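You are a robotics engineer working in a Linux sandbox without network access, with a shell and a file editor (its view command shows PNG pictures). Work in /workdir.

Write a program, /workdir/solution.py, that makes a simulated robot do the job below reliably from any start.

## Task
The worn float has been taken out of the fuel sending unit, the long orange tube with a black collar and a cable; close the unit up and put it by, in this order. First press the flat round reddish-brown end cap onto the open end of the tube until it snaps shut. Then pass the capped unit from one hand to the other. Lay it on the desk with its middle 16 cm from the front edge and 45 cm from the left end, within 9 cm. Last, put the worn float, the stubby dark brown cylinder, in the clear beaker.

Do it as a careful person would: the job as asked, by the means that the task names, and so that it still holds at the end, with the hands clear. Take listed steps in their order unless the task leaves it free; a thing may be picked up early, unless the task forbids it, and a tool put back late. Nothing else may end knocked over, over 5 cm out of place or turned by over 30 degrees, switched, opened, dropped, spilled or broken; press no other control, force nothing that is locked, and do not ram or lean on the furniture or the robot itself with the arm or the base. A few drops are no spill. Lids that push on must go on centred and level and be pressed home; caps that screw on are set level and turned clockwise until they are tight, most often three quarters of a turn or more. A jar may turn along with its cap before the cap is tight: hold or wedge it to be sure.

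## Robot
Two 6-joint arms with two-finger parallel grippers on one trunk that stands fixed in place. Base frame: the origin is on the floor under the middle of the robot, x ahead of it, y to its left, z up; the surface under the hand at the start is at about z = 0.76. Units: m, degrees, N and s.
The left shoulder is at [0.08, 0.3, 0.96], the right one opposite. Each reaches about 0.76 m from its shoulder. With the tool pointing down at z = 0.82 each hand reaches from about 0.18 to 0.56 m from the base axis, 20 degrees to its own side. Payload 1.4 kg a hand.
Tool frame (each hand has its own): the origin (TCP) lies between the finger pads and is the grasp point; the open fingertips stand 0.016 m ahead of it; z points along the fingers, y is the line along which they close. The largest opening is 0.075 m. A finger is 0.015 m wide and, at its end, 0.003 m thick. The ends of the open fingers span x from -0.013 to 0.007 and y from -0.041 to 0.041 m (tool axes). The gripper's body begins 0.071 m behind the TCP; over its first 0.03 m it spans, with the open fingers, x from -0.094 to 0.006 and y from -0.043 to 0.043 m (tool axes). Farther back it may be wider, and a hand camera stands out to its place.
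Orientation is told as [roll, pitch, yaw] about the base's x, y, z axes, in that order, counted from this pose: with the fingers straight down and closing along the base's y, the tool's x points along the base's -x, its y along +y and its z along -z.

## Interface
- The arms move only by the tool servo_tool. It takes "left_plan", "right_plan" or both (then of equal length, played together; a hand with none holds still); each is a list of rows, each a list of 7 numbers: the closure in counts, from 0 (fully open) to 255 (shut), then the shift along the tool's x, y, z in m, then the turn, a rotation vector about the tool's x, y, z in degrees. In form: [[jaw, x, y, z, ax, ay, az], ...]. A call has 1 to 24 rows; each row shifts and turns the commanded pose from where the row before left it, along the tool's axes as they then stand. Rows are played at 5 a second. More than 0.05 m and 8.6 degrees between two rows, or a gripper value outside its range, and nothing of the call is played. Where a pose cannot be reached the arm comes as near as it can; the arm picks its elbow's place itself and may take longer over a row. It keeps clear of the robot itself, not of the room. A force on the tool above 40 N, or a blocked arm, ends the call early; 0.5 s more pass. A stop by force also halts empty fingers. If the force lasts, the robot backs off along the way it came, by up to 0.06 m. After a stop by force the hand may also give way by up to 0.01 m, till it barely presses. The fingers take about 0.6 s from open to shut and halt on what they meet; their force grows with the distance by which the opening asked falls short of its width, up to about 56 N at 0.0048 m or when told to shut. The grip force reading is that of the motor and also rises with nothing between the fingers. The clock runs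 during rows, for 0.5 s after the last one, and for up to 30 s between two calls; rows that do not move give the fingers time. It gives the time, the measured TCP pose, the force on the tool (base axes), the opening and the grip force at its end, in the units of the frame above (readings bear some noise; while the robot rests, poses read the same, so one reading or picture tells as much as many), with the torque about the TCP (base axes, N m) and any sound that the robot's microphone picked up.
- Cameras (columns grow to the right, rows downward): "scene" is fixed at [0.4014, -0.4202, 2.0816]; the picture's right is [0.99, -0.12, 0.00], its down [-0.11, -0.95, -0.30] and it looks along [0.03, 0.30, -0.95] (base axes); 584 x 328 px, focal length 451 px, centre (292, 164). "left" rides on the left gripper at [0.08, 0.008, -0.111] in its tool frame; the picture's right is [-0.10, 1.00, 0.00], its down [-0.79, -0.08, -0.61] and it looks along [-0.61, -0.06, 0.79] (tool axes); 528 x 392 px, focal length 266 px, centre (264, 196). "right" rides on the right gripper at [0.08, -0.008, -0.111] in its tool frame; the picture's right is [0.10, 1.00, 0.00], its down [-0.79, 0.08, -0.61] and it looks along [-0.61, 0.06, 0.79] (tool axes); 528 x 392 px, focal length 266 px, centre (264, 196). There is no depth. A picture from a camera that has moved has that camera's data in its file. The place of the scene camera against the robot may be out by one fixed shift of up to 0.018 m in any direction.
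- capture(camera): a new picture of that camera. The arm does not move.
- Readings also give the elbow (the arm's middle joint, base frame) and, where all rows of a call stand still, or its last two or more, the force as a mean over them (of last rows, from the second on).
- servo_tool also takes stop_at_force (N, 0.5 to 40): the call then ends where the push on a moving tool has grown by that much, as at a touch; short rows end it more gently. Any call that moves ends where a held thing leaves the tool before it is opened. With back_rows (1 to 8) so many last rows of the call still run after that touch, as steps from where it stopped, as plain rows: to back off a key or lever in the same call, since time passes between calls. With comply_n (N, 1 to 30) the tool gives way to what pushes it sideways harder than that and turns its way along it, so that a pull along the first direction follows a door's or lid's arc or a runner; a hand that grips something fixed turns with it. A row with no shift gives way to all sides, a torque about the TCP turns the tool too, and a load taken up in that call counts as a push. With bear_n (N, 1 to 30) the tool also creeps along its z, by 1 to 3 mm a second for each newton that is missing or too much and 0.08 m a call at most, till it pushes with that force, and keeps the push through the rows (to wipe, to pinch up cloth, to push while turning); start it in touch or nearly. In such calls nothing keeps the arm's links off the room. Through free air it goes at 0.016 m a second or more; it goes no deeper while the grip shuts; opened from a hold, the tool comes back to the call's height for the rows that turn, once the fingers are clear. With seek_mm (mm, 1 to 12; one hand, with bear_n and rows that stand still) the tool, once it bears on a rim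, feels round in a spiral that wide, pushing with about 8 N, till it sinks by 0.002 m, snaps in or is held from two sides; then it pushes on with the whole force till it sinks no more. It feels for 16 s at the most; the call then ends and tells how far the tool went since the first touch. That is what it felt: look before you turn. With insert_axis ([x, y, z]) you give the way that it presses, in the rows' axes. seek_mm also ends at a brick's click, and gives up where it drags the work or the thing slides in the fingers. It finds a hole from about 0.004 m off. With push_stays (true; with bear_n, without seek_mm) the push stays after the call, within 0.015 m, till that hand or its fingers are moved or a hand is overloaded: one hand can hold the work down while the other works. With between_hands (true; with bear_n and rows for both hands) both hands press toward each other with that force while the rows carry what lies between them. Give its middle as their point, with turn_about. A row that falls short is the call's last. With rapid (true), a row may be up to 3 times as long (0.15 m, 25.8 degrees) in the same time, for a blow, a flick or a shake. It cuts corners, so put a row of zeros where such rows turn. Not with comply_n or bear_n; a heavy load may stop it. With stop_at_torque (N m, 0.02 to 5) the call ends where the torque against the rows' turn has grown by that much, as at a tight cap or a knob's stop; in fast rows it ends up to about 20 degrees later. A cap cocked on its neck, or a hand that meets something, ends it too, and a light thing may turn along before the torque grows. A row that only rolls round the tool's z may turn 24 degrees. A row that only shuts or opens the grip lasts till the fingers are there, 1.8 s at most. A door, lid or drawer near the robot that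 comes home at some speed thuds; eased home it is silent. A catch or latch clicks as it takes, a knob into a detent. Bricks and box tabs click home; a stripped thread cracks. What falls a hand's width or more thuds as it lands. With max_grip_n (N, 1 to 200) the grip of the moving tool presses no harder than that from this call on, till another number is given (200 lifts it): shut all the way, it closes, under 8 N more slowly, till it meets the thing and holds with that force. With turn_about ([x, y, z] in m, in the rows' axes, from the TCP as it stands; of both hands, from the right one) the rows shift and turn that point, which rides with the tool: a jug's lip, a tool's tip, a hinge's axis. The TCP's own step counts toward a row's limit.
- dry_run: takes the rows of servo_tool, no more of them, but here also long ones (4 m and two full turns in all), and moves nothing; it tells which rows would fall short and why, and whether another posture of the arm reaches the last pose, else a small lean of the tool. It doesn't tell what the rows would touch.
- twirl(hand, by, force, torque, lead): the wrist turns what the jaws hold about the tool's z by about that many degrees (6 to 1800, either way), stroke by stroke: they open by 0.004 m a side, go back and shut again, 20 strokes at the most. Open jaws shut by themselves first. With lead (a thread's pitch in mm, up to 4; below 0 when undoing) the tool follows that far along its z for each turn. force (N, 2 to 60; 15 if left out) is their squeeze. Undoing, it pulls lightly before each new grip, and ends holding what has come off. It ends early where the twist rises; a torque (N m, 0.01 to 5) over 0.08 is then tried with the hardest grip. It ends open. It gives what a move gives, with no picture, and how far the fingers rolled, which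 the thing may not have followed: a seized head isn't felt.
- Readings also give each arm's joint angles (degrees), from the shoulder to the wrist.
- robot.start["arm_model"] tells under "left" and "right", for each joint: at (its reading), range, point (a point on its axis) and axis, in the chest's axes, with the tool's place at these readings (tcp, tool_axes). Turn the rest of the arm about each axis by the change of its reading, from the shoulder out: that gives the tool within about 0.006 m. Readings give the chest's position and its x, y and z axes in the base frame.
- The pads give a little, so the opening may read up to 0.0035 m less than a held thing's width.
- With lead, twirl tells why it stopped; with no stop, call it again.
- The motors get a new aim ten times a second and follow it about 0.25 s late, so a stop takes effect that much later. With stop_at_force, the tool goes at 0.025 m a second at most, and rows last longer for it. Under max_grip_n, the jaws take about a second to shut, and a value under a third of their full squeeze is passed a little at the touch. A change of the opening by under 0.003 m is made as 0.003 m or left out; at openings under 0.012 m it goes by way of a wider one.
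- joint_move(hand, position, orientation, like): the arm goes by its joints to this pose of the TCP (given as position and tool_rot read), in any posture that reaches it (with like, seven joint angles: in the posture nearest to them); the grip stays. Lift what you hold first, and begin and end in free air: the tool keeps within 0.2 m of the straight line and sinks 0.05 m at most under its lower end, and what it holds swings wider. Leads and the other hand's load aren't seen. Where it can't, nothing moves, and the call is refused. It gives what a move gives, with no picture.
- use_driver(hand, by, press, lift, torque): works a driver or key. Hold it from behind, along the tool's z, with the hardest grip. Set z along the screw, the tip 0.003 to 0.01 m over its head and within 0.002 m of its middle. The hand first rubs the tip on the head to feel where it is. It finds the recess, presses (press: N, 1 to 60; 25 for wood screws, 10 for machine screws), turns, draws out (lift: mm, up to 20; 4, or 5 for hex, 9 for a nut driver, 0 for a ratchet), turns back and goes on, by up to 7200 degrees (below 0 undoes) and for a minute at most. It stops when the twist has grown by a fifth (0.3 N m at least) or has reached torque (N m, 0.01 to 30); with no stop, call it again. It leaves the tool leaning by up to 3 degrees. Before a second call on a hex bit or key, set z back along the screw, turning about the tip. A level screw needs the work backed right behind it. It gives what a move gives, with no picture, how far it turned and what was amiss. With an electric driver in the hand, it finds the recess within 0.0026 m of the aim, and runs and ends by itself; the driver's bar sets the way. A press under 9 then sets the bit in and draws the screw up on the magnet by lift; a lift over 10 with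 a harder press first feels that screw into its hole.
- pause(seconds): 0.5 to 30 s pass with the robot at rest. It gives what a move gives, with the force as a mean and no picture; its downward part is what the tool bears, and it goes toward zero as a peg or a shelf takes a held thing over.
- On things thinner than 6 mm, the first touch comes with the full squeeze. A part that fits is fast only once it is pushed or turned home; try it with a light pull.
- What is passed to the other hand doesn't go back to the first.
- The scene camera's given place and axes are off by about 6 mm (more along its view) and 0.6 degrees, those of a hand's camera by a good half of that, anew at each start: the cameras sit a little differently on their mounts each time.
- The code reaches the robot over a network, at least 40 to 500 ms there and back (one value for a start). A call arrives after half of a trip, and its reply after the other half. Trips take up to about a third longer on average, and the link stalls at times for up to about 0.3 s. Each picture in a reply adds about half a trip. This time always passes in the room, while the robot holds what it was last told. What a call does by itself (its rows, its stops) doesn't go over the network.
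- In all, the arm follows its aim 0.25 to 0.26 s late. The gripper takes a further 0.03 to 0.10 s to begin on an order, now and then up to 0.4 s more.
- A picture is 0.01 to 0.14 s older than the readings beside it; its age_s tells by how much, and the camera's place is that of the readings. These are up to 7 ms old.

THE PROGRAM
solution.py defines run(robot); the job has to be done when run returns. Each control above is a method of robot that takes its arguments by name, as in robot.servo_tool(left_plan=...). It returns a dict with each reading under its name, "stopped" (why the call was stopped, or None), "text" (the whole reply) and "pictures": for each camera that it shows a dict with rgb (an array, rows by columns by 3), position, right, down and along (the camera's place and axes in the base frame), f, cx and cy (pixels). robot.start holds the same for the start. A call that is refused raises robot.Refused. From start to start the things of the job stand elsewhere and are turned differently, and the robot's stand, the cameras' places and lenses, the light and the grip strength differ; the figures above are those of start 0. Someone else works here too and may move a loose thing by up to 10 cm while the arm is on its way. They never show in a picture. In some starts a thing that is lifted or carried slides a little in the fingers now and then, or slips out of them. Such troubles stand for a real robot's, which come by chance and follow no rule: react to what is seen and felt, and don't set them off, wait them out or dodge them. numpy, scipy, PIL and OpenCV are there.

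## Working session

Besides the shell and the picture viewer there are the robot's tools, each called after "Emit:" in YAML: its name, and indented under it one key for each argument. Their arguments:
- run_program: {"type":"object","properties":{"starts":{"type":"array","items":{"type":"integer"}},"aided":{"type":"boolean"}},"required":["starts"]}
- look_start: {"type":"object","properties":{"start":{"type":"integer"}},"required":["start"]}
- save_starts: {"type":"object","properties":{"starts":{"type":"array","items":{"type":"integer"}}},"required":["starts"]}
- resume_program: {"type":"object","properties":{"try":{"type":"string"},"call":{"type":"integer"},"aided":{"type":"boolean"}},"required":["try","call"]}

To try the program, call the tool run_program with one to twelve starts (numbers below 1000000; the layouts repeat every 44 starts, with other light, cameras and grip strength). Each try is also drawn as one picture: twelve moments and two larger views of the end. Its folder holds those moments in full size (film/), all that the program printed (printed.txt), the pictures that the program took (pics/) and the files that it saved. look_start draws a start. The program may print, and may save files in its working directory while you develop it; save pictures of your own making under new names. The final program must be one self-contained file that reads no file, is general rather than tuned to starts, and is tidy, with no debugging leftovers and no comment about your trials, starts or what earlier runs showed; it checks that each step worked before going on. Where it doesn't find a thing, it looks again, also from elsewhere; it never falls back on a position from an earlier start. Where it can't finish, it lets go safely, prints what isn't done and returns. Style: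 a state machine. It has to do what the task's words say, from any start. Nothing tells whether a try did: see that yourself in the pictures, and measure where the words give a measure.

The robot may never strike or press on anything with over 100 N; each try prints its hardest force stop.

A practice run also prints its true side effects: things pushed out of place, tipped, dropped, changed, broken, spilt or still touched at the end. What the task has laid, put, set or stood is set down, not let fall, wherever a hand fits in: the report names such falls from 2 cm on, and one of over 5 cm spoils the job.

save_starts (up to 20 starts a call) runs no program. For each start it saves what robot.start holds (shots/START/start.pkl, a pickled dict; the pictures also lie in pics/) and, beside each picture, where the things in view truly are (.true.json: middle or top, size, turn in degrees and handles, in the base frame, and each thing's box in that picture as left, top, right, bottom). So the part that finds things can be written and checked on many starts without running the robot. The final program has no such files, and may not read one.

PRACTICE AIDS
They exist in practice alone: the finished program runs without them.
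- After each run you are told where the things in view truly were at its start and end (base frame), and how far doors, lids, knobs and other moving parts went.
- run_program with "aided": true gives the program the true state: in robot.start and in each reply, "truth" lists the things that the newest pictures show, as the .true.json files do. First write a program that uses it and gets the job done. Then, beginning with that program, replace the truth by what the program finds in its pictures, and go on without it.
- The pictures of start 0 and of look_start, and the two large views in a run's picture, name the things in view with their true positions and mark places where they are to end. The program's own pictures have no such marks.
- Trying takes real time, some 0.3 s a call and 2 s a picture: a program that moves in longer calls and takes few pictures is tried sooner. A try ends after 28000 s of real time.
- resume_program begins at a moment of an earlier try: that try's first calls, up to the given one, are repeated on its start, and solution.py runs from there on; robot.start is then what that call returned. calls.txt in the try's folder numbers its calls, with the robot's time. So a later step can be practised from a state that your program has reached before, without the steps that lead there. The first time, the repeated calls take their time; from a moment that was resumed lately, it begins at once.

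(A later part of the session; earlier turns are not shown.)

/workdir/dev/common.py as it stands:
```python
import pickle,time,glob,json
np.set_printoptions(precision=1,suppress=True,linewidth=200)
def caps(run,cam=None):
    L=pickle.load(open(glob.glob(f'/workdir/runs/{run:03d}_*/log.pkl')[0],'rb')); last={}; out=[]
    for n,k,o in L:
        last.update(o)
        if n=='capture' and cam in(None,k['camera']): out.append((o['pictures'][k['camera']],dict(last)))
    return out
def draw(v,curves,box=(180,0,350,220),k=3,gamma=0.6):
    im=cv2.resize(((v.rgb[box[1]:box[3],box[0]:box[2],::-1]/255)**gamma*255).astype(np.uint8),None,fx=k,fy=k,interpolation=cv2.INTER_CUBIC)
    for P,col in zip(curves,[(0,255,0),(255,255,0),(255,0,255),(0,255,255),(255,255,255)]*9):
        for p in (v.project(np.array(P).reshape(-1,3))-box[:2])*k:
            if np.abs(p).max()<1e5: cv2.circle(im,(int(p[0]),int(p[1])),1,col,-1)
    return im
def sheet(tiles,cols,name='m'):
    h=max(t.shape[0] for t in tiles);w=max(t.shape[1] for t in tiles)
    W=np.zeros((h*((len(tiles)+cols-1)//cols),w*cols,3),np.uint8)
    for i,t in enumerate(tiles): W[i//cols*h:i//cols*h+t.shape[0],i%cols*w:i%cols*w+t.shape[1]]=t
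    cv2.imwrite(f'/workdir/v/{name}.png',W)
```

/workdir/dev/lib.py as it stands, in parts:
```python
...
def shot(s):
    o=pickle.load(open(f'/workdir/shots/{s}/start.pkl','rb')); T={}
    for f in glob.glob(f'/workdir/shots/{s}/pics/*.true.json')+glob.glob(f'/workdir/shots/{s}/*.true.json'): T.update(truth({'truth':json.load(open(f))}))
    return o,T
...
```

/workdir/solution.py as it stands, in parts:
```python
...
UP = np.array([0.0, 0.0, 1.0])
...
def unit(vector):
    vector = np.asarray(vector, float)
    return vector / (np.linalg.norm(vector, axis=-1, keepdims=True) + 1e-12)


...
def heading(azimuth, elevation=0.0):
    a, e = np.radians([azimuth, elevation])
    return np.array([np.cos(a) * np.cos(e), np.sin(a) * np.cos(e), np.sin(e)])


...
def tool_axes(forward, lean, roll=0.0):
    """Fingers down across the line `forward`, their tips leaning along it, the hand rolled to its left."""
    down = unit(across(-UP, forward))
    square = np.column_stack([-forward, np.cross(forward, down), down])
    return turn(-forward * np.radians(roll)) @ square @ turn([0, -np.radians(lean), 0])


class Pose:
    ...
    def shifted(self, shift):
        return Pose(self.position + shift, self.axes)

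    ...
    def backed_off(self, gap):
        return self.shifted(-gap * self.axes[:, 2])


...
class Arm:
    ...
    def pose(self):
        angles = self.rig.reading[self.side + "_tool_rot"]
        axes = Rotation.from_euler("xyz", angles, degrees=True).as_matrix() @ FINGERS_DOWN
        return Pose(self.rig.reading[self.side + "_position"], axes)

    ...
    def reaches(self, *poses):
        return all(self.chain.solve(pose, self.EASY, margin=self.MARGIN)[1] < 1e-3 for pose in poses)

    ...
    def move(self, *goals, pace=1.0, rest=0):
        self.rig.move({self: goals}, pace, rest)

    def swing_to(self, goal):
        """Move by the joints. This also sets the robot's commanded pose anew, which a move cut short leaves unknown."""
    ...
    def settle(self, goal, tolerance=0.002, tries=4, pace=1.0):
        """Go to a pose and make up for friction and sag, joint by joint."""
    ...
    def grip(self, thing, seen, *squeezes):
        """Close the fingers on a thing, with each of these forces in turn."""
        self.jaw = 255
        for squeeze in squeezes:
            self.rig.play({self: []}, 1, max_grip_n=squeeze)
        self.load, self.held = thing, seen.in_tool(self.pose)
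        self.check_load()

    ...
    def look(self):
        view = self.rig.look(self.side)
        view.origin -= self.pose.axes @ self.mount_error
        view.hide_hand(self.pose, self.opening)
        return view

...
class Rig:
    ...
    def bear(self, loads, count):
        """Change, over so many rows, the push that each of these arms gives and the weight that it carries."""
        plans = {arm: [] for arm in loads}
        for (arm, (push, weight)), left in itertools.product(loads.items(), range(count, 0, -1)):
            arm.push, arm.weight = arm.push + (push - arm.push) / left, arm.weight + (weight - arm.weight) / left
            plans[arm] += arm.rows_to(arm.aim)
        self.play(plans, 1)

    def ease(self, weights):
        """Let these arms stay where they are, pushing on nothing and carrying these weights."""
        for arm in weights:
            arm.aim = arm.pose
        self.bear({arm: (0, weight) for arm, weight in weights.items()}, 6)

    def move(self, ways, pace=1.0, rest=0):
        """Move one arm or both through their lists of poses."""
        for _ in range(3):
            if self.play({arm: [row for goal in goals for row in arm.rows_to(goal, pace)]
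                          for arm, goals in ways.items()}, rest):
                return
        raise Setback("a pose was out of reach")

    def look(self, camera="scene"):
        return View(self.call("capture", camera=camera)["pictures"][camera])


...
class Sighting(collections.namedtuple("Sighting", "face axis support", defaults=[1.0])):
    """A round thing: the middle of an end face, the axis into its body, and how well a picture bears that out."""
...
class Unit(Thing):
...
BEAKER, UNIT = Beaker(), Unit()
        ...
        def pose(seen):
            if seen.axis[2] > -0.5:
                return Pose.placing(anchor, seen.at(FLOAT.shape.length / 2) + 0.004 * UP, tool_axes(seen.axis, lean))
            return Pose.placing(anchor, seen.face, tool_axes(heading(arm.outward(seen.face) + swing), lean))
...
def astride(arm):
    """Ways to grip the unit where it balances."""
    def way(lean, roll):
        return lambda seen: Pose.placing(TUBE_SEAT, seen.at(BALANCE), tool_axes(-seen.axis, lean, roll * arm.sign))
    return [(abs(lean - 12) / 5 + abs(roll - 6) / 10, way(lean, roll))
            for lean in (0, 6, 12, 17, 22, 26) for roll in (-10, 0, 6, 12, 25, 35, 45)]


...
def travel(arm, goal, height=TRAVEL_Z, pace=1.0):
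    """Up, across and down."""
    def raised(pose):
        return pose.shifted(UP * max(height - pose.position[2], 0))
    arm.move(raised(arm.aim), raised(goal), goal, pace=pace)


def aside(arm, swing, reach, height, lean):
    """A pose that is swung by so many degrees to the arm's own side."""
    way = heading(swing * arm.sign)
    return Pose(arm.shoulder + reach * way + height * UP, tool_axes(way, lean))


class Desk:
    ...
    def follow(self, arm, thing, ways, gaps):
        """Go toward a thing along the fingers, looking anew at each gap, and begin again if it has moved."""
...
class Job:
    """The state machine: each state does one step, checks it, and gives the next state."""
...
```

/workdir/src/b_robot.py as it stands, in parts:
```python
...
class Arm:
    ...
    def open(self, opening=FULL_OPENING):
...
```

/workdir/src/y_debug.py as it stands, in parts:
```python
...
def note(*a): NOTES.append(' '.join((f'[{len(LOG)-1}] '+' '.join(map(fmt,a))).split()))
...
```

View /workdir/v/m.png

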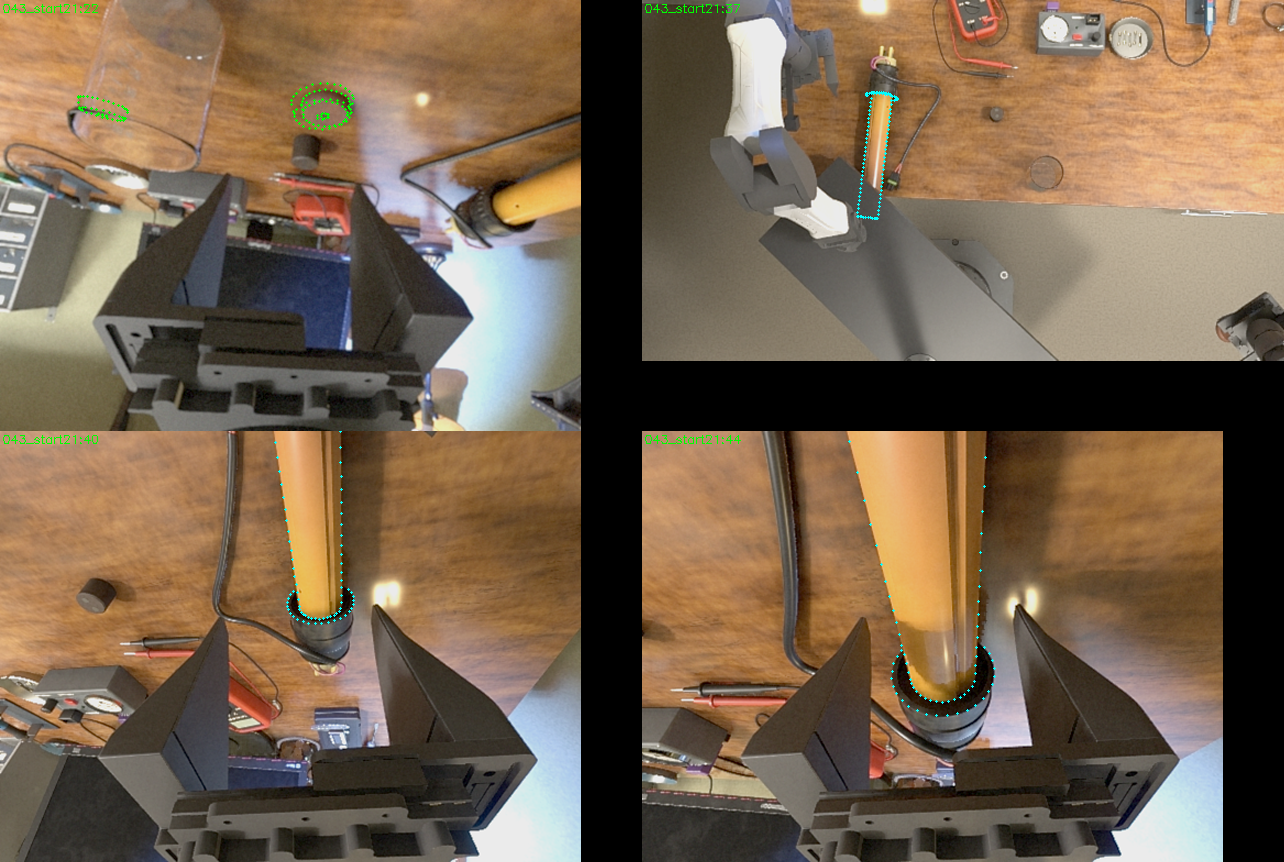

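```bash
cd /workdir && cat build.sh; cat src/a_geometry.py | sed -n 1,131p | grep -n "def tool_axes" -A14; cat > /tmp/t.py <<'E'
exec(open('/workdir/dev/lib.py').read())
for s in(109,153,110):
    o,T=shot(s)
    for n in('fuel sending unit','sender connector','sender cable'): print(s,n,{k:v for k,v in T.get(n,{}).items() if k not in('box','name')})
print(o['arm_model']['left']['point'][:2])
E
python3 /tmp/t.py; grep -n "" runs/043_start21/calls.txt | sed -n '38,58p' | cut -c1-120
```

```text
#!/bin/bash
cd /workdir
if [ "$1" = final ]; then cat src/[a-e]_*.py | grep -v '#D$' > solution.py; else cat src/[a-e]_*.py src/y_debug.py > solution.py; fi
python3 -c "import ast;ast.parse(open('solution.py').read())"
75:def tool_axes(forward, lean, roll=0.0):
76-    """Fingers down across the line `forward`, their tips leaning along it, the hand rolled to its left."""
77-    down = unit(across(-UP, forward))
78-    square = np.column_stack([-forward, np.cross(forward, down), down])
79-    return turn(-forward * np.radians(roll)) @ square @ turn([0, -np.radians(lean), 0])
80-
81-
82-class Pose:
83-    def __init__(self, position, axes):
84-        self.position, self.axes = np.array(position, float), axes
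85-
86-    @classmethod
87-    def placing(cls, local, point, axes):
88-        """The pose with these axes that brings a point of the tool to a point of the room."""
89-        return cls(point - axes @ local, axes)
38:38 52.7 s servo_tool
39:39 54.6 s servo_tool
40:40 54.7 s capture
41:41 56.5 s servo_tool
42:42 56.6 s capture
43:43 58.1 s servo_tool
44:44 58.2 s capture
45:45 60.0 s servo_tool
46:46 63.2 s servo_tool
47:47 64.6 s servo_tool
48:48 65.8 s servo_tool
49:49 67.8 s servo_tool
50:50 68.8 s servo_tool
51:51 69.8 s servo_tool
52:52 72.3 s servo_tool
53:53 77.8 s servo_tool
54:54 81.4 s servo_tool
55:55 82.8 s servo_tool
56:56 83.6 s servo_tool
57:57 84.5 s servo_tool
58:58 85.3 s servo_toolTraceback (most recent call last):
  File "/tmp/t.py", line 3, in <module>
    o,T=shot(s)
        ~~~~^^^
  File "<string>", line 12, in shot
FileNotFoundError: [Errno 2] No such file or directory: '/workdir/shots/109/start.pkl'
```

```bash
cd /workdir && cp solution.py /tmp/good_debug.py && cat > src/x_probe.py <<'E'
def run(robot):
    job=Job(robot); L,R,desk=job.left,job.right,job.desk
    for a in(L,R): a.swing_to(a.pose)
    goal=Pose([.27,.15,.81],tool_axes(heading(135),10,0))
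    note(R.reaches(goal))
    travel(R,goal); R.look()
    desk.places[UNIT]=Sighting(np.array([.3279,.492,.7986]),unit(np.array([-.771,-.629,-.101])))
    way=desk.follow(L,UNIT,astride(L),(0.15,0.07,0.03))
    L.settle(way(desk.places[UNIT]),0.002,3,pace=0.3)
    L.grip(UNIT,desk.places[UNIT],20,200)
    home=L.aim; p0=L.pose.position; ax=unit(desk.places[UNIT].axis*[1,1,0]); side=np.cross(UP,ax)
    for name,d in(('side+',side),('side-',-side),('out',-ax),('in',ax),('up',UP)):
        for s in(.01,.02):
            L.move(home.shifted(s*d),pace=.3,rest=2); note(name,s,(L.pose.position-p0)*1e3,L.force)
        R.look()
        L.move(home,pace=.3)
    L.open(); L.move(L.aim.backed_off(.1)); job.rig.look()
E
cat src/[a-e]_*.py src/x_probe.py src/y_debug.py > solution.py; grep -n capture runs/043_start21/calls.txt | head -10
```

```text
1:1 0.1 s capture
2:2 0.3 s capture
7:7 7.1 s capture
9:9 9.3 s capture
11:11 11.3 s capture
13:13 13.3 s capture
15:15 15.3 s capture
17:17 19.4 s capture
19:19 21.1 s capture
22:22 29.3 s capture
```

Emit:
resume_program:
  try: "043_start21"
  call: 19

```text
start 21: the program crashed; ended at 48 s after 10 calls; force stops 0; side effects: none; picture: runs/050_start21/film.png
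truly, at the start (base frame, m): fuel sending unit middle [0.258, 0.427, 0.794], turned -128.0 degrees; desk front top [0.575, 0.03, 0.76], turned -50.0 degrees; old sender float middle [0.47, 0.257, 0.775], turned 138.0 degrees; lab beaker middle [0.434, 0.085, 0.807], turned 71.0 degrees; sender cable middle [0.357, 0.403, 0.782]; sender end cap middle [0.413, 0.22, 0.765], turned -50.0 degrees; test probe middle [0.53, 0.335, 0.768], turned 148.0 degrees; test probe middle [0.555, 0.345, 0.768], turned 144.0 degrees; keyboard middle [0.483, 0.215, 0.669], turned -49.0 degrees; black lead plug middle [0.577, 0.428, 0.797], turned -30.0 degrees; red lead plug middle [0.612, 0.416, 0.797], turned -30.0 degrees; multimeter dial middle [0.616, 0.465, 0.801], turned to 0.0 degrees (shut 0.0, open 135.0); keyboard tray middle [0.565, 0.179, 0.648], slid to 0.0 (shut 0.0, open 0.28); test lead middle [0.609, 0.478, 0.764]; multimeter middle [0.623, 0.478, 0.78], turned -30.0 degrees; test lead middle [0.626, 0.489, 0.766]
truly, at the end (base frame, m): fuel sending unit middle [0.257, 0.427, 0.794], turned 155.0 degrees; desk front top [0.575, 0.03, 0.76], turned -50.0 degrees; old sender float middle [0.47, 0.257, 0.775], turned 138.0 degrees; lab beaker middle [0.434, 0.085, 0.807], turned 71.0 degrees; sender cable middle [0.356, 0.406, 0.784]; sender connector middle [0.209, 0.331, 0.768], turned 109.0 degrees; sender end cap middle [0.413, 0.22, 0.765], turned -50.0 degrees; test probe middle [0.53, 0.335, 0.768], turned 148.0 degrees; black lead plug middle [0.577, 0.428, 0.797], turned -30.0 degrees; test probe middle [0.555, 0.345, 0.768], turned 144.0 degrees; multimeter dial middle [0.616, 0.465, 0.801], turned to 0.0 degrees (shut 0.0, open 135.0); red lead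 plug middle [0.612, 0.416, 0.797], turned -30.0 degrees; test lead middle [0.609, 0.478, 0.764]; multimeter middle [0.623, 0.478, 0.78], turned -30.0 degrees
truly, parts that move: multimeter dial turns from 0 (shut) to 135 (open) degrees: 0 at the start, 0 to 0 on the way, 0 at the end; keyboard tray slides from 0 (shut) to 280 (open) mm: 0 at the start, 0 to 0 on the way, 0 at the end; tester switch turns from -10 (shut) to 10 (open) degrees: -10 at the start, -10 to -10 on the way, -10 at the end
Traceback (most recent call last):
  File "solution.py", line 1548, in run
    try: _run(Spy(robot))
         ~~~~^^^^^^^^^^^^
  File "solution.py", line 1513, in run
    travel(R,goal); R.look()
    ~~~~~~^^^^^^^^
  File "solution.py", line 962, in travel
    arm.move(raised(arm.aim), raised(goal), goal, pace=pace)
    ~~~~~~~~^^^^^^^^^^^^^^^^^^^^^^^^^^^^^^^^^^^^^^^^^^^^^^^^
  File "solution.py", line 238, in move
    self.rig.move({self: goals}, pace, rest)
    ~~~~~~~~~~~~~^^^^^^^^^^^^^^^^^^^^^^^^^^^
  File "solution.py", line 374, in move
    raise Setback("a pose was out of reach")
<run_path>.Setback: a pose was out of reach
```

```bash
cd /workdir && cp /tmp/good_debug.py solution.py; d=$(ls -d runs/050*); echo $d; cat $d/notes.txt | cut -c1-150; python3 - <<'E'
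import pickle,glob
L=pickle.load(open(glob.glob('/workdir/runs/050*/log.pkl')[0],'rb'))
print([(i,l[1]['camera'][0]) for i,l in enumerate(L) if l[0]=='capture'])
E
```

```text
runs/050_start21
[2] True
[3] TEXT ['right hand out of reach, approached as far as the arm can: row 23 (row 23: joint 6 at its end (1 is at the shoulder); short by 0.005 m and 
[6] TEXT ['right hand out of reach, approached as far as the arm can: row 12 (row 12: joint 6 at its end (1 is at the shoulder); short by 0.005 m and 
[9] TEXT ['right hand out of reach, approached as far as the arm can: row 12 (row 12: joint 6 at its end (1 is at the shoulder); short by 0.005 m and 
[]
```

```bash
cd /workdir && sed -i 's/    travel(R,goal); R.look()/    R.move(aside(R,0,.33,.96,10),aside(R,-45,.38,.96,15)); R.swing_to(Pose([.27,.15,.93],goal.axes)); R.move(goal); R.look()/' src/x_probe.py && cat src/[a-e]_*.py src/x_probe.py src/y_debug.py > solution.py
```

```text
(no output)
```

Emit:
resume_program:
  try: "043_start21"
  call: 19

```text
start 21: the program crashed; ended at 52 s after 26 calls; force stops 0; side effects: sender is still touched; picture: runs/051_start21/film.png
truly, at the start (base frame, m): fuel sending unit middle [0.258, 0.427, 0.794], turned -128.0 degrees; desk front top [0.575, 0.03, 0.76], turned -50.0 degrees; old sender float middle [0.47, 0.257, 0.775], turned 138.0 degrees; lab beaker middle [0.434, 0.085, 0.807], turned 71.0 degrees; sender cable middle [0.357, 0.403, 0.782]; sender end cap middle [0.413, 0.22, 0.765], turned -50.0 degrees; test probe middle [0.53, 0.335, 0.768], turned 148.0 degrees; test probe middle [0.555, 0.345, 0.768], turned 144.0 degrees; keyboard middle [0.483, 0.215, 0.669], turned -49.0 degrees; black lead plug middle [0.577, 0.428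, 0.797], turned -30.0 degrees; red lead plug middle [0.612, 0.416, 0.797], turned -30.0 degrees; multimeter dial middle [0.616, 0.465, 0.801], turned to 0.0 degrees (shut 0.0, open 135.0); keyboard tray middle [0.565, 0.179, 0.648], slid to 0.0 (shut 0.0, open 0.28); test lead middle [0.609, 0.478, 0.764]; multimeter middle [0.623, 0.478, 0.78], turned -30.0 degrees; test lead middle [0.626, 0.489, 0.766]
truly, at the end (base frame, m): fuel sending unit middle [0.257, 0.427, 0.794], turned 150.0 degrees; desk front top [0.575, 0.03, 0.76], turned -50.0 degrees; old sender float middle [0.47, 0.257, 0.775], turned 138.0 degrees; lab beaker middle [0.434, 0.085, 0.807], turned 71.0 degrees; sender cable middle [0.355, 0.407, 0.785]; sender connector middle [0.209, 0.331, 0.768], turned 109.0 degrees; sender end cap middle [0.413, 0.22, 0.765], turned -50.0 degrees; test probe middle [0.53, 0.335, 0.768], turned 148.0 degrees; test probe middle [0.555, 0.345, 0.768], turned 144.0 degrees; red lead plug middle [0.612, 0.416, 0.797], turned -30.0 degrees; test lead middle [0.609, 0.478, 0.764]; multimeter dial middle [0.616, 0.465, 0.801], turned to 0.0 degrees (shut 0.0, open 135.0); multimeter middle [0.623, 0.478, 0.78], turned -30.0 degrees; test lead middle [0.626, 0.489, 0.766]; tester switch middle [0.715, 0.239, 0.814], turned to -10.0 degrees (shut -10.0, open 10.0)
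truly, parts that move: multimeter dial turns from 0 (shut) to 135 (open) degrees: 0 at the start, 0 to 0 on the way, 0 at the end; keyboard tray slides from 0 (shut) to 280 (open) mm: 0 at the start, 0 to 0 on the way, 0 at the end; tester switch turns from -10 (shut) to 10 (open) degrees: -10 at the start, -10 to -10 on the way, -10 at the end; caliper slider slides from 0 (shut) to 150 (open) mm: 0 at the start, 0 to 0 on the way, 0 at the end
Traceback (most recent call last):
  File "solution.py", line 1548, in run
    try: _run(Spy(robot))
         ~~~~^^^^^^^^^^^^
  File "solution.py", line 1521, in run
    L.move(home.shifted(s*d),pace=.3,rest=2); note(name,s,(L.pose.position-p0)*1e3,L.force)
    ~~~~~~^^^^^^^^^^^^^^^^^^^^^^^^^^^^^^^^^^
  File "solution.py", line 238, in move
    self.rig.move({self: goals}, pace, rest)
    ~~~~~~~~~~~~~^^^^^^^^^^^^^^^^^^^^^^^^^^^
  File "solution.py", line 374, in move
    raise Setback("a pose was out of reach")
<run_path>.Setback: a pose was out of reach
```

```bash
cd /workdir && cp /tmp/good_debug.py solution.py; d=$(ls -d runs/051*); echo $d; cat $d/notes.txt | cut -c1-150; python3 - <<'E'
import pickle,glob
L=pickle.load(open(glob.glob('/workdir/runs/051*/log.pkl')[0],'rb'))
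print([(i,l[1]['camera'][0]) for i,l in enumerate(L) if l[0]=='capture'])
E
```

```text
runs/051_start21
[2] True
[8] close unit <[331. 500. 799.1] [-0.772 -0.626 -0.114] 0.88> [3.1 8. 0.5]
[10] close unit <[328.5 497.3 798.2] [-0.772 -0.626 -0.107] 0.88> [-2.5 -2.8 -0.9]
[12] close unit <[326.8 495.9 797.7] [-0.773 -0.626 -0.104] 0.89> [-1.8 -1.4 -0.5]
[16] side+ 0.01 [ 0.8 -1.4 -0.5] [-3.5 3.6 1.9]
[17] side+ 0.02 [ 1.1 -2.6 -1.4] [-6.4 4.6 2. ]
[20] side- 0.01 [-0.5 1.6 -0.4] [ 4.9 -5. -0.2]
[21] TEXT ["left hand out of reach, approached as far as the arm can: row 1 (row 1: the arm would meet the robot's body; short by 0.003 m and 0.0 degr
[23] TEXT ["left hand out of reach, approached as far as the arm can: row 2 (row 2: the arm would meet the robot's body; short by 0.005 m and 1.0 degr
[25] TEXT ["left hand out of reach, approached as far as the arm can: row 2 (row 2: the arm would meet the robot's body; short by 0.005 m and 1.0 degr
[(6, 'r'), (8, 'l'), (10, 'l'), (12, 'l'), (18, 'r')]
```

```bash
cd /workdir && python3 dev/show.py 2 0 0 528 392 1.3 051_start21:6,18
```

```text
(no output)
```

View /workdir/v/m.png

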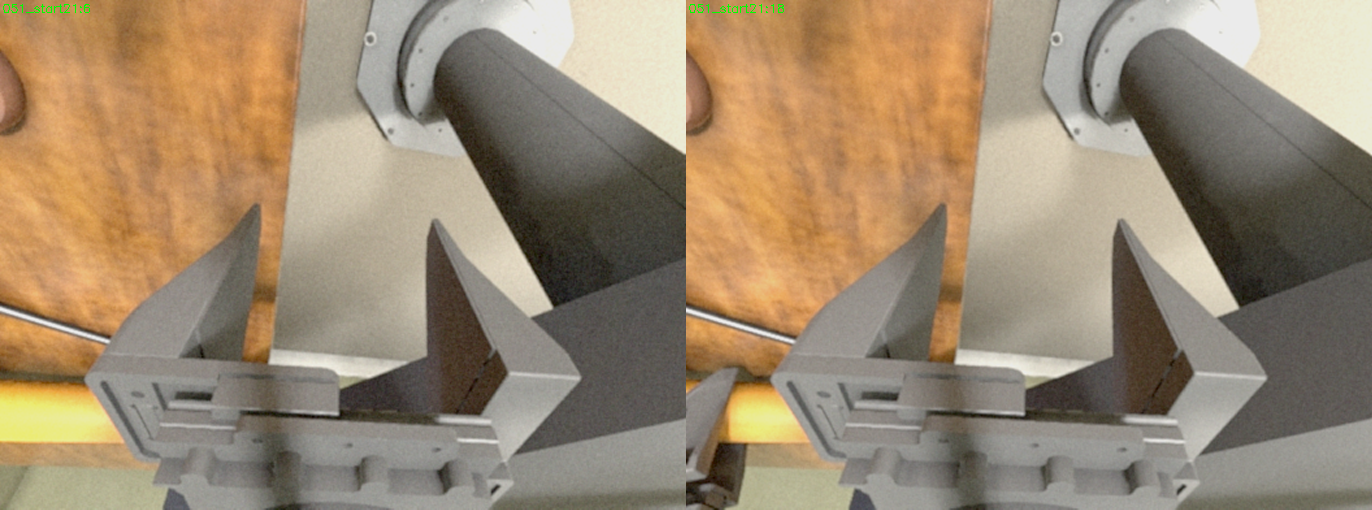

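```bash
cd /workdir && cat > src/x_probe.py <<'E'
def run(robot):
    job=Job(robot); L,R,desk=job.left,job.right,job.desk
    for a in(L,R): a.swing_to(a.pose)
    goal=Pose([.27,.16,.80],tool_axes(heading(130),35,35))
    note(R.reaches(goal))
    R.move(aside(R,0,.33,.96,10),aside(R,-45,.38,.96,15)); R.swing_to(Pose([.27,.15,.93],goal.axes))
    with contextlib.suppress(Setback): R.move(goal)
    R.look()
    desk.places[UNIT]=Sighting(np.array([.3279,.492,.7986]),unit(np.array([-.771,-.629,-.101])))
    way=desk.follow(L,UNIT,astride(L),(0.15,0.07,0.03))
    L.settle(way(desk.places[UNIT]),0.002,3,pace=0.3)
    L.grip(UNIT,desk.places[UNIT],20,200)
    L.aim=L.pose; p0=L.pose.position; ax=unit(desk.places[UNIT].axis*[1,1,0]); side=np.cross(UP,ax)
    try:
      for pull,s in((8,0),(14,0),(14,8),(14,-8),(14,14),(14,-14),(16,18),(16,-18),(16,18),(16,-18),(18,22),(18,-22),(18,22),(18,-22)):
        job.rig.bear({L:(-pull*ax+s*side-2*UP,0)},4); note(pull,s,np.array([-ax,side,UP])@(L.pose.position-p0)*1e3,np.array([-ax,side,UP])@L.force)
        if -ax@(L.pose.position-p0)>.03: break
    except Setback as e: note(e)
    job.rig.ease({L:0}); R.look(); L.look(); job.rig.look()
E
cat src/[a-e]_*.py src/x_probe.py src/y_debug.py > solution.py
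```

```text
(no output)
```

Emit:
resume_program:
  try: "043_start21"
  call: 19

```text
start 21: the program ran to its end; ended at 79 s after 40 calls; force stops 0; side effects: sender is still touched; picture: runs/052_start21/film.png
truly, at the start (base frame, m): fuel sending unit middle [0.258, 0.427, 0.794], turned -128.0 degrees; desk front top [0.575, 0.03, 0.76], turned -50.0 degrees; old sender float middle [0.47, 0.257, 0.775], turned 138.0 degrees; lab beaker middle [0.434, 0.085, 0.807], turned 71.0 degrees; sender cable middle [0.357, 0.403, 0.782]; sender end cap middle [0.413, 0.22, 0.765], turned -50.0 degrees; test probe middle [0.53, 0.335, 0.768], turned 148.0 degrees; test probe middle [0.555, 0.345, 0.768], turned 144.0 degrees; keyboard middle [0.483, 0.215, 0.669], turned -49.0 degrees; black lead plug middle [0.577, 0.428, 0.797], turned -30.0 degrees; red lead plug middle [0.612, 0.416, 0.797], turned -30.0 degrees; multimeter dial middle [0.616, 0.465, 0.801], turned to 0.0 degrees (shut 0.0, open 135.0); keyboard tray middle [0.565, 0.179, 0.648], slid to 0.0 (shut 0.0, open 0.28); test lead middle [0.609, 0.478, 0.764]; multimeter middle [0.623, 0.478, 0.78], turned -30.0 degrees; test lead middle [0.626, 0.489, 0.766]
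truly, at the end (base frame, m): fuel sending unit middle [0.258, 0.426, 0.794], turned 150.0 degrees; desk front top [0.575, 0.03, 0.76], turned -50.0 degrees; old sender float middle [0.47, 0.257, 0.775], turned 138.0 degrees; lab beaker middle [0.434, 0.085, 0.807], turned 71.0 degrees; sender cable middle [0.356, 0.405, 0.785]; sender connector middle [0.209, 0.331, 0.768], turned 109.0 degrees; sender end cap middle [0.413, 0.22, 0.765], turned -50.0 degrees; connector latch middle [0.202, 0.313, 0.767], turned to -0.0 degrees (shut 0.0, open 14.0); test probe middle [0.53, 0.335, 0.768], turned 148.0 degrees; test probe middle [0.555, 0.345, 0.768], turned 144.0 degrees; black lead plug middle [0.577, 0.428, 0.797], turned -30.0 degrees; red lead plug middle [0.612, 0.416, 0.797], turned -30.0 degrees; test lead middle [0.609, 0.478, 0.764]; multimeter dial middle [0.616, 0.465, 0.801], turned to 0.0 degrees (shut 0.0, open 135.0); multimeter middle [0.623, 0.478, 0.78], turned -30.0 degrees; test lead middle [0.626, 0.489, 0.766]
truly, parts that move: multimeter dial turns from 0 (shut) to 135 (open) degrees: 0 at the start, 0 to 0 on the way, 0 at the end; keyboard tray slides from 0 (shut) to 280 (open) mm: 0 at the start, 0 to 0 on the way, 0 at the end; tester switch turns from -10 (shut) to 10 (open) degrees: -10 at the start, -10 to -10 on the way, -10 at the end; connector latch turns from 0 (shut) to 14 (open) degrees: -0 at the start, -0 to -0 on the way, -0 at the end; caliper slider slides from 0 (shut) to 150 (open) mm: 0 at the start, 0 to 0 on the way, 0 at the end
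```

```bash
cd /workdir && cp /tmp/good_debug.py solution.py; d=$(ls -d runs/052*); echo $d; cat $d/notes.txt | cut -c1-150; python3 - <<'E'
import pickle,glob
L=pickle.load(open(glob.glob('/workdir/runs/052*/log.pkl')[0],'rb'))
print([(i,l[1]['camera'][0]) for i,l in enumerate(L) if l[0]=='capture'])
E
```

```text
runs/052_start21
[2] True
[5] TEXT ["right hand out of reach, approached as far as the arm can: row 4 (row 4: the arm would meet the robot's body; short by 0.017 m and 0.0 degr
[7] TEXT ["right hand out of reach, approached as far as the arm can: row 1 (row 1: the arm would meet the robot's body; short by 0.017 m and 1.0 degr
[9] TEXT ["right hand out of reach, approached as far as the arm can: row 1 (row 1: the arm would meet the robot's body; short by 0.017 m and 1.0 degr
[13] close unit <[331.1 499.9 799.3] [-0.772 -0.626 -0.112] 0.86> [3.2 7.9 0.7]
[15] close unit <[328.3 497.5 798.5] [-0.772 -0.627 -0.106] 0.91> [-2.9 -2.4 -0.7]
[17] close unit <[326.8 496.3 797.8] [-0.773 -0.627 -0.103] 0.88> [-1.4 -1.1 -0.8]
[23] 8 0 [2. 2.1 0.7] [-9.9 -0.3 1.9]
[24] 14 0 [3.7 3.5 1.7] [-14.2 0.6 0.9]
[25] 14 8 [2.4 7.2 1.8] [-14.9 -6.8 1.3]
[26] 14 -8 [5. 1.3 1.6] [-9.4 7.9 -0.8]
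[27] 14 14 [1.6 8.5 2.1] [-10.2 -11. 1.4]
[28] 14 -14 [6.1 0.2 1.7] [-11.6 11.2 -0.4]
[29] 16 18 [ 1.3 10.3 2.3] [-14. -15. -0.7]
[30] 16 -18 [ 7.5 -0.1 1.8] [-14.9 15.6 1.6]
[31] 16 18 [ 1.6 10.2 2.3] [-14. -13.8 0.9]
[32] 16 -18 [ 7.3 -0.1 1.9] [-15.4 14.1 2.4]
[33] 18 22 [ 1.9 12.3 2.7] [-16.7 -17.2 0.3]
[34] 18 -22 [ 8.5 -0. 2.1] [-17.8 17.7 0.7]
[35] 18 22 [ 1.7 12.8 2.7] [-17. -18.7 0.7]
[36] 18 -22 [8.8 0.4 1.9] [-17.5 18.7 0.5]
[(11, 'r'), (13, 'l'), (15, 'l'), (17, 'l'), (38, 'r'), (39, 'l'), (40, 's')]
```

```bash
cd /workdir && python3 dev/show.py 2 0 0 528 392 1.3 052_start21:38,39
```

```text
(no output)
```

View /workdir/v/m.png

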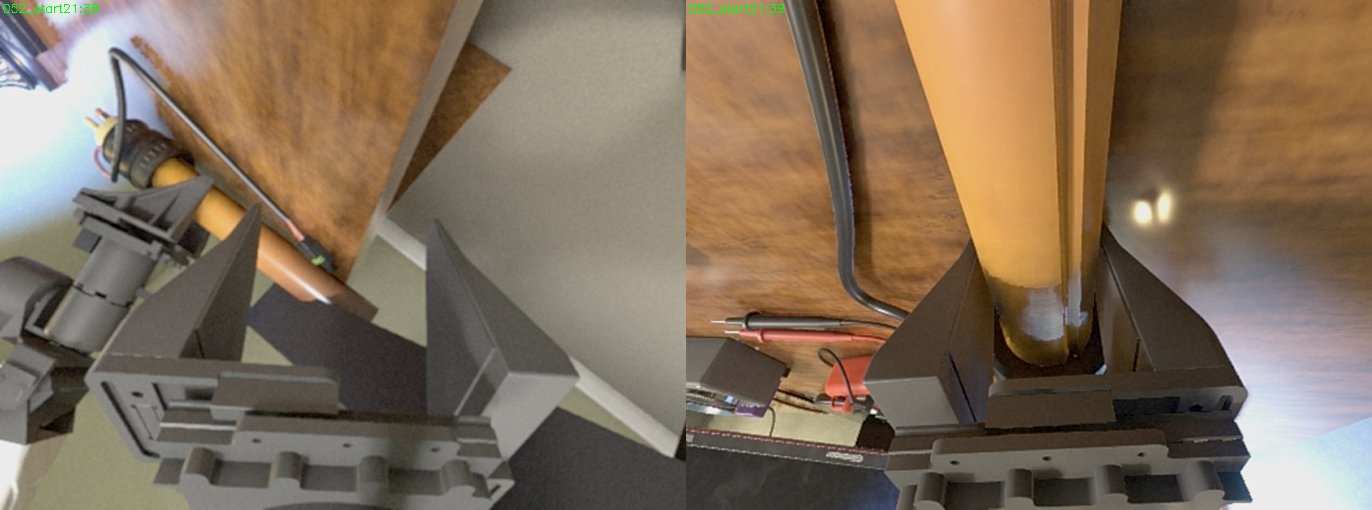

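```bash
cd /workdir && ./build.sh final && python3 dev/lint.py; wc -l solution.py; grep -n "note(\|#D\|TAG\|pickle\|open(['\"]" solution.py; grep -n "#" solution.py; grep -n -i "start\b\|trial\|run \|earlier" solution.py | grep '"""\|#'; sed -n 1,75p solution.py; python3 -m pyflakes solution.py 2>&1 | head; awk 'length>120' solution.py | wc -l
```

```text
undefined set()
unknown attrs []
unused defs ['run']
unused globals []
long []
1485 solution.py
25:# Along the tube, counted from the collar: the unit's centre of mass and its middle.
29:# ---------------------------------------------------------------- geometry
132:# ---------------------------------------------------------------- the robot
390:# ---------------------------------------------------------------- pictures
633:# ---------------------------------------------------------------- finding things
904:# ---------------------------------------------------------------- the desk
1098:# ---------------------------------------------------------------- the job
1101:# How far above the mouth the cap is aimed, for each try at pressing it on.
1119:    # -------- helpers
1184:    # -------- states
"""Cap the fuel sending unit, pass it to the other hand, lay it by, and put the worn float in the beaker."""

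import collections
import contextlib
import itertools

import cv2
import numpy as np
from scipy import ndimage
from scipy.spatial.transform import Rotation

DESK_Z = 0.76
UP = np.array([0.0, 0.0, 1.0])
FINGERS_DOWN = np.diag([-1.0, 1.0, -1.0])
FULL_OPENING = 0.075
FINGERTIP_Z = 0.0143

GOAL_FROM_FRONT, GOAL_FROM_LEFT, GOAL_RADIUS = 0.16, 0.45, 0.09

UNIT_LENGTH = 0.383
TUBE_LENGTH = 0.274
TUBE_RADIUS = 0.0223
BORE_RADIUS = 0.0185
COLLAR_RADIUS = 0.0345
# Along the tube, counted from the collar: the unit's centre of mass and its middle.
BALANCE, MIDDLE = 0.059, TUBE_LENGTH - UNIT_LENGTH / 2


# ---------------------------------------------------------------- geometry

def unit(vector):
    vector = np.asarray(vector, float)
    return vector / (np.linalg.norm(vector, axis=-1, keepdims=True) + 1e-12)


def turn(vector):
    """Rotation matrix of a rotation vector."""
    return cv2.Rodrigues(np.asarray(vector, float))[0]


def turn_of(matrix):
    return Rotation.from_matrix(matrix).as_rotvec()


def turn_between(a, b):
    normal = np.cross(a, b)
    return turn(unit(normal) * np.arctan2(np.linalg.norm(normal), a @ b))


def heading(azimuth, elevation=0.0):
    a, e = np.radians([azimuth, elevation])
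    return np.array([np.cos(a) * np.cos(e), np.sin(a) * np.cos(e), np.sin(e)])


def azimuth_of(vector):
    return np.degrees(np.arctan2(vector[1], vector[0]))


def across(vector, axis):
    """The part of a vector that is square to an axis."""
    return vector - axis * (vector @ axis)


def basis(axis):
    """Two directions square to an axis, and the axis, as rows."""
    first = unit(np.cross(axis, np.eye(3)[np.argmin(np.abs(axis))]))
    return np.array([first, np.cross(axis, first), axis])


def circle(middle, radius, axis=UP, count=16):
    angles = np.linspace(0, 2 * np.pi, count, endpoint=False)
    return np.asarray(middle)[..., None, :] + radius * np.c_[np.cos(angles), np.sin(angles)] @ basis(axis)[:2]


def tool_axes(forward, lean, roll=0.0):
python3.13: No module named pyflakes
0
```

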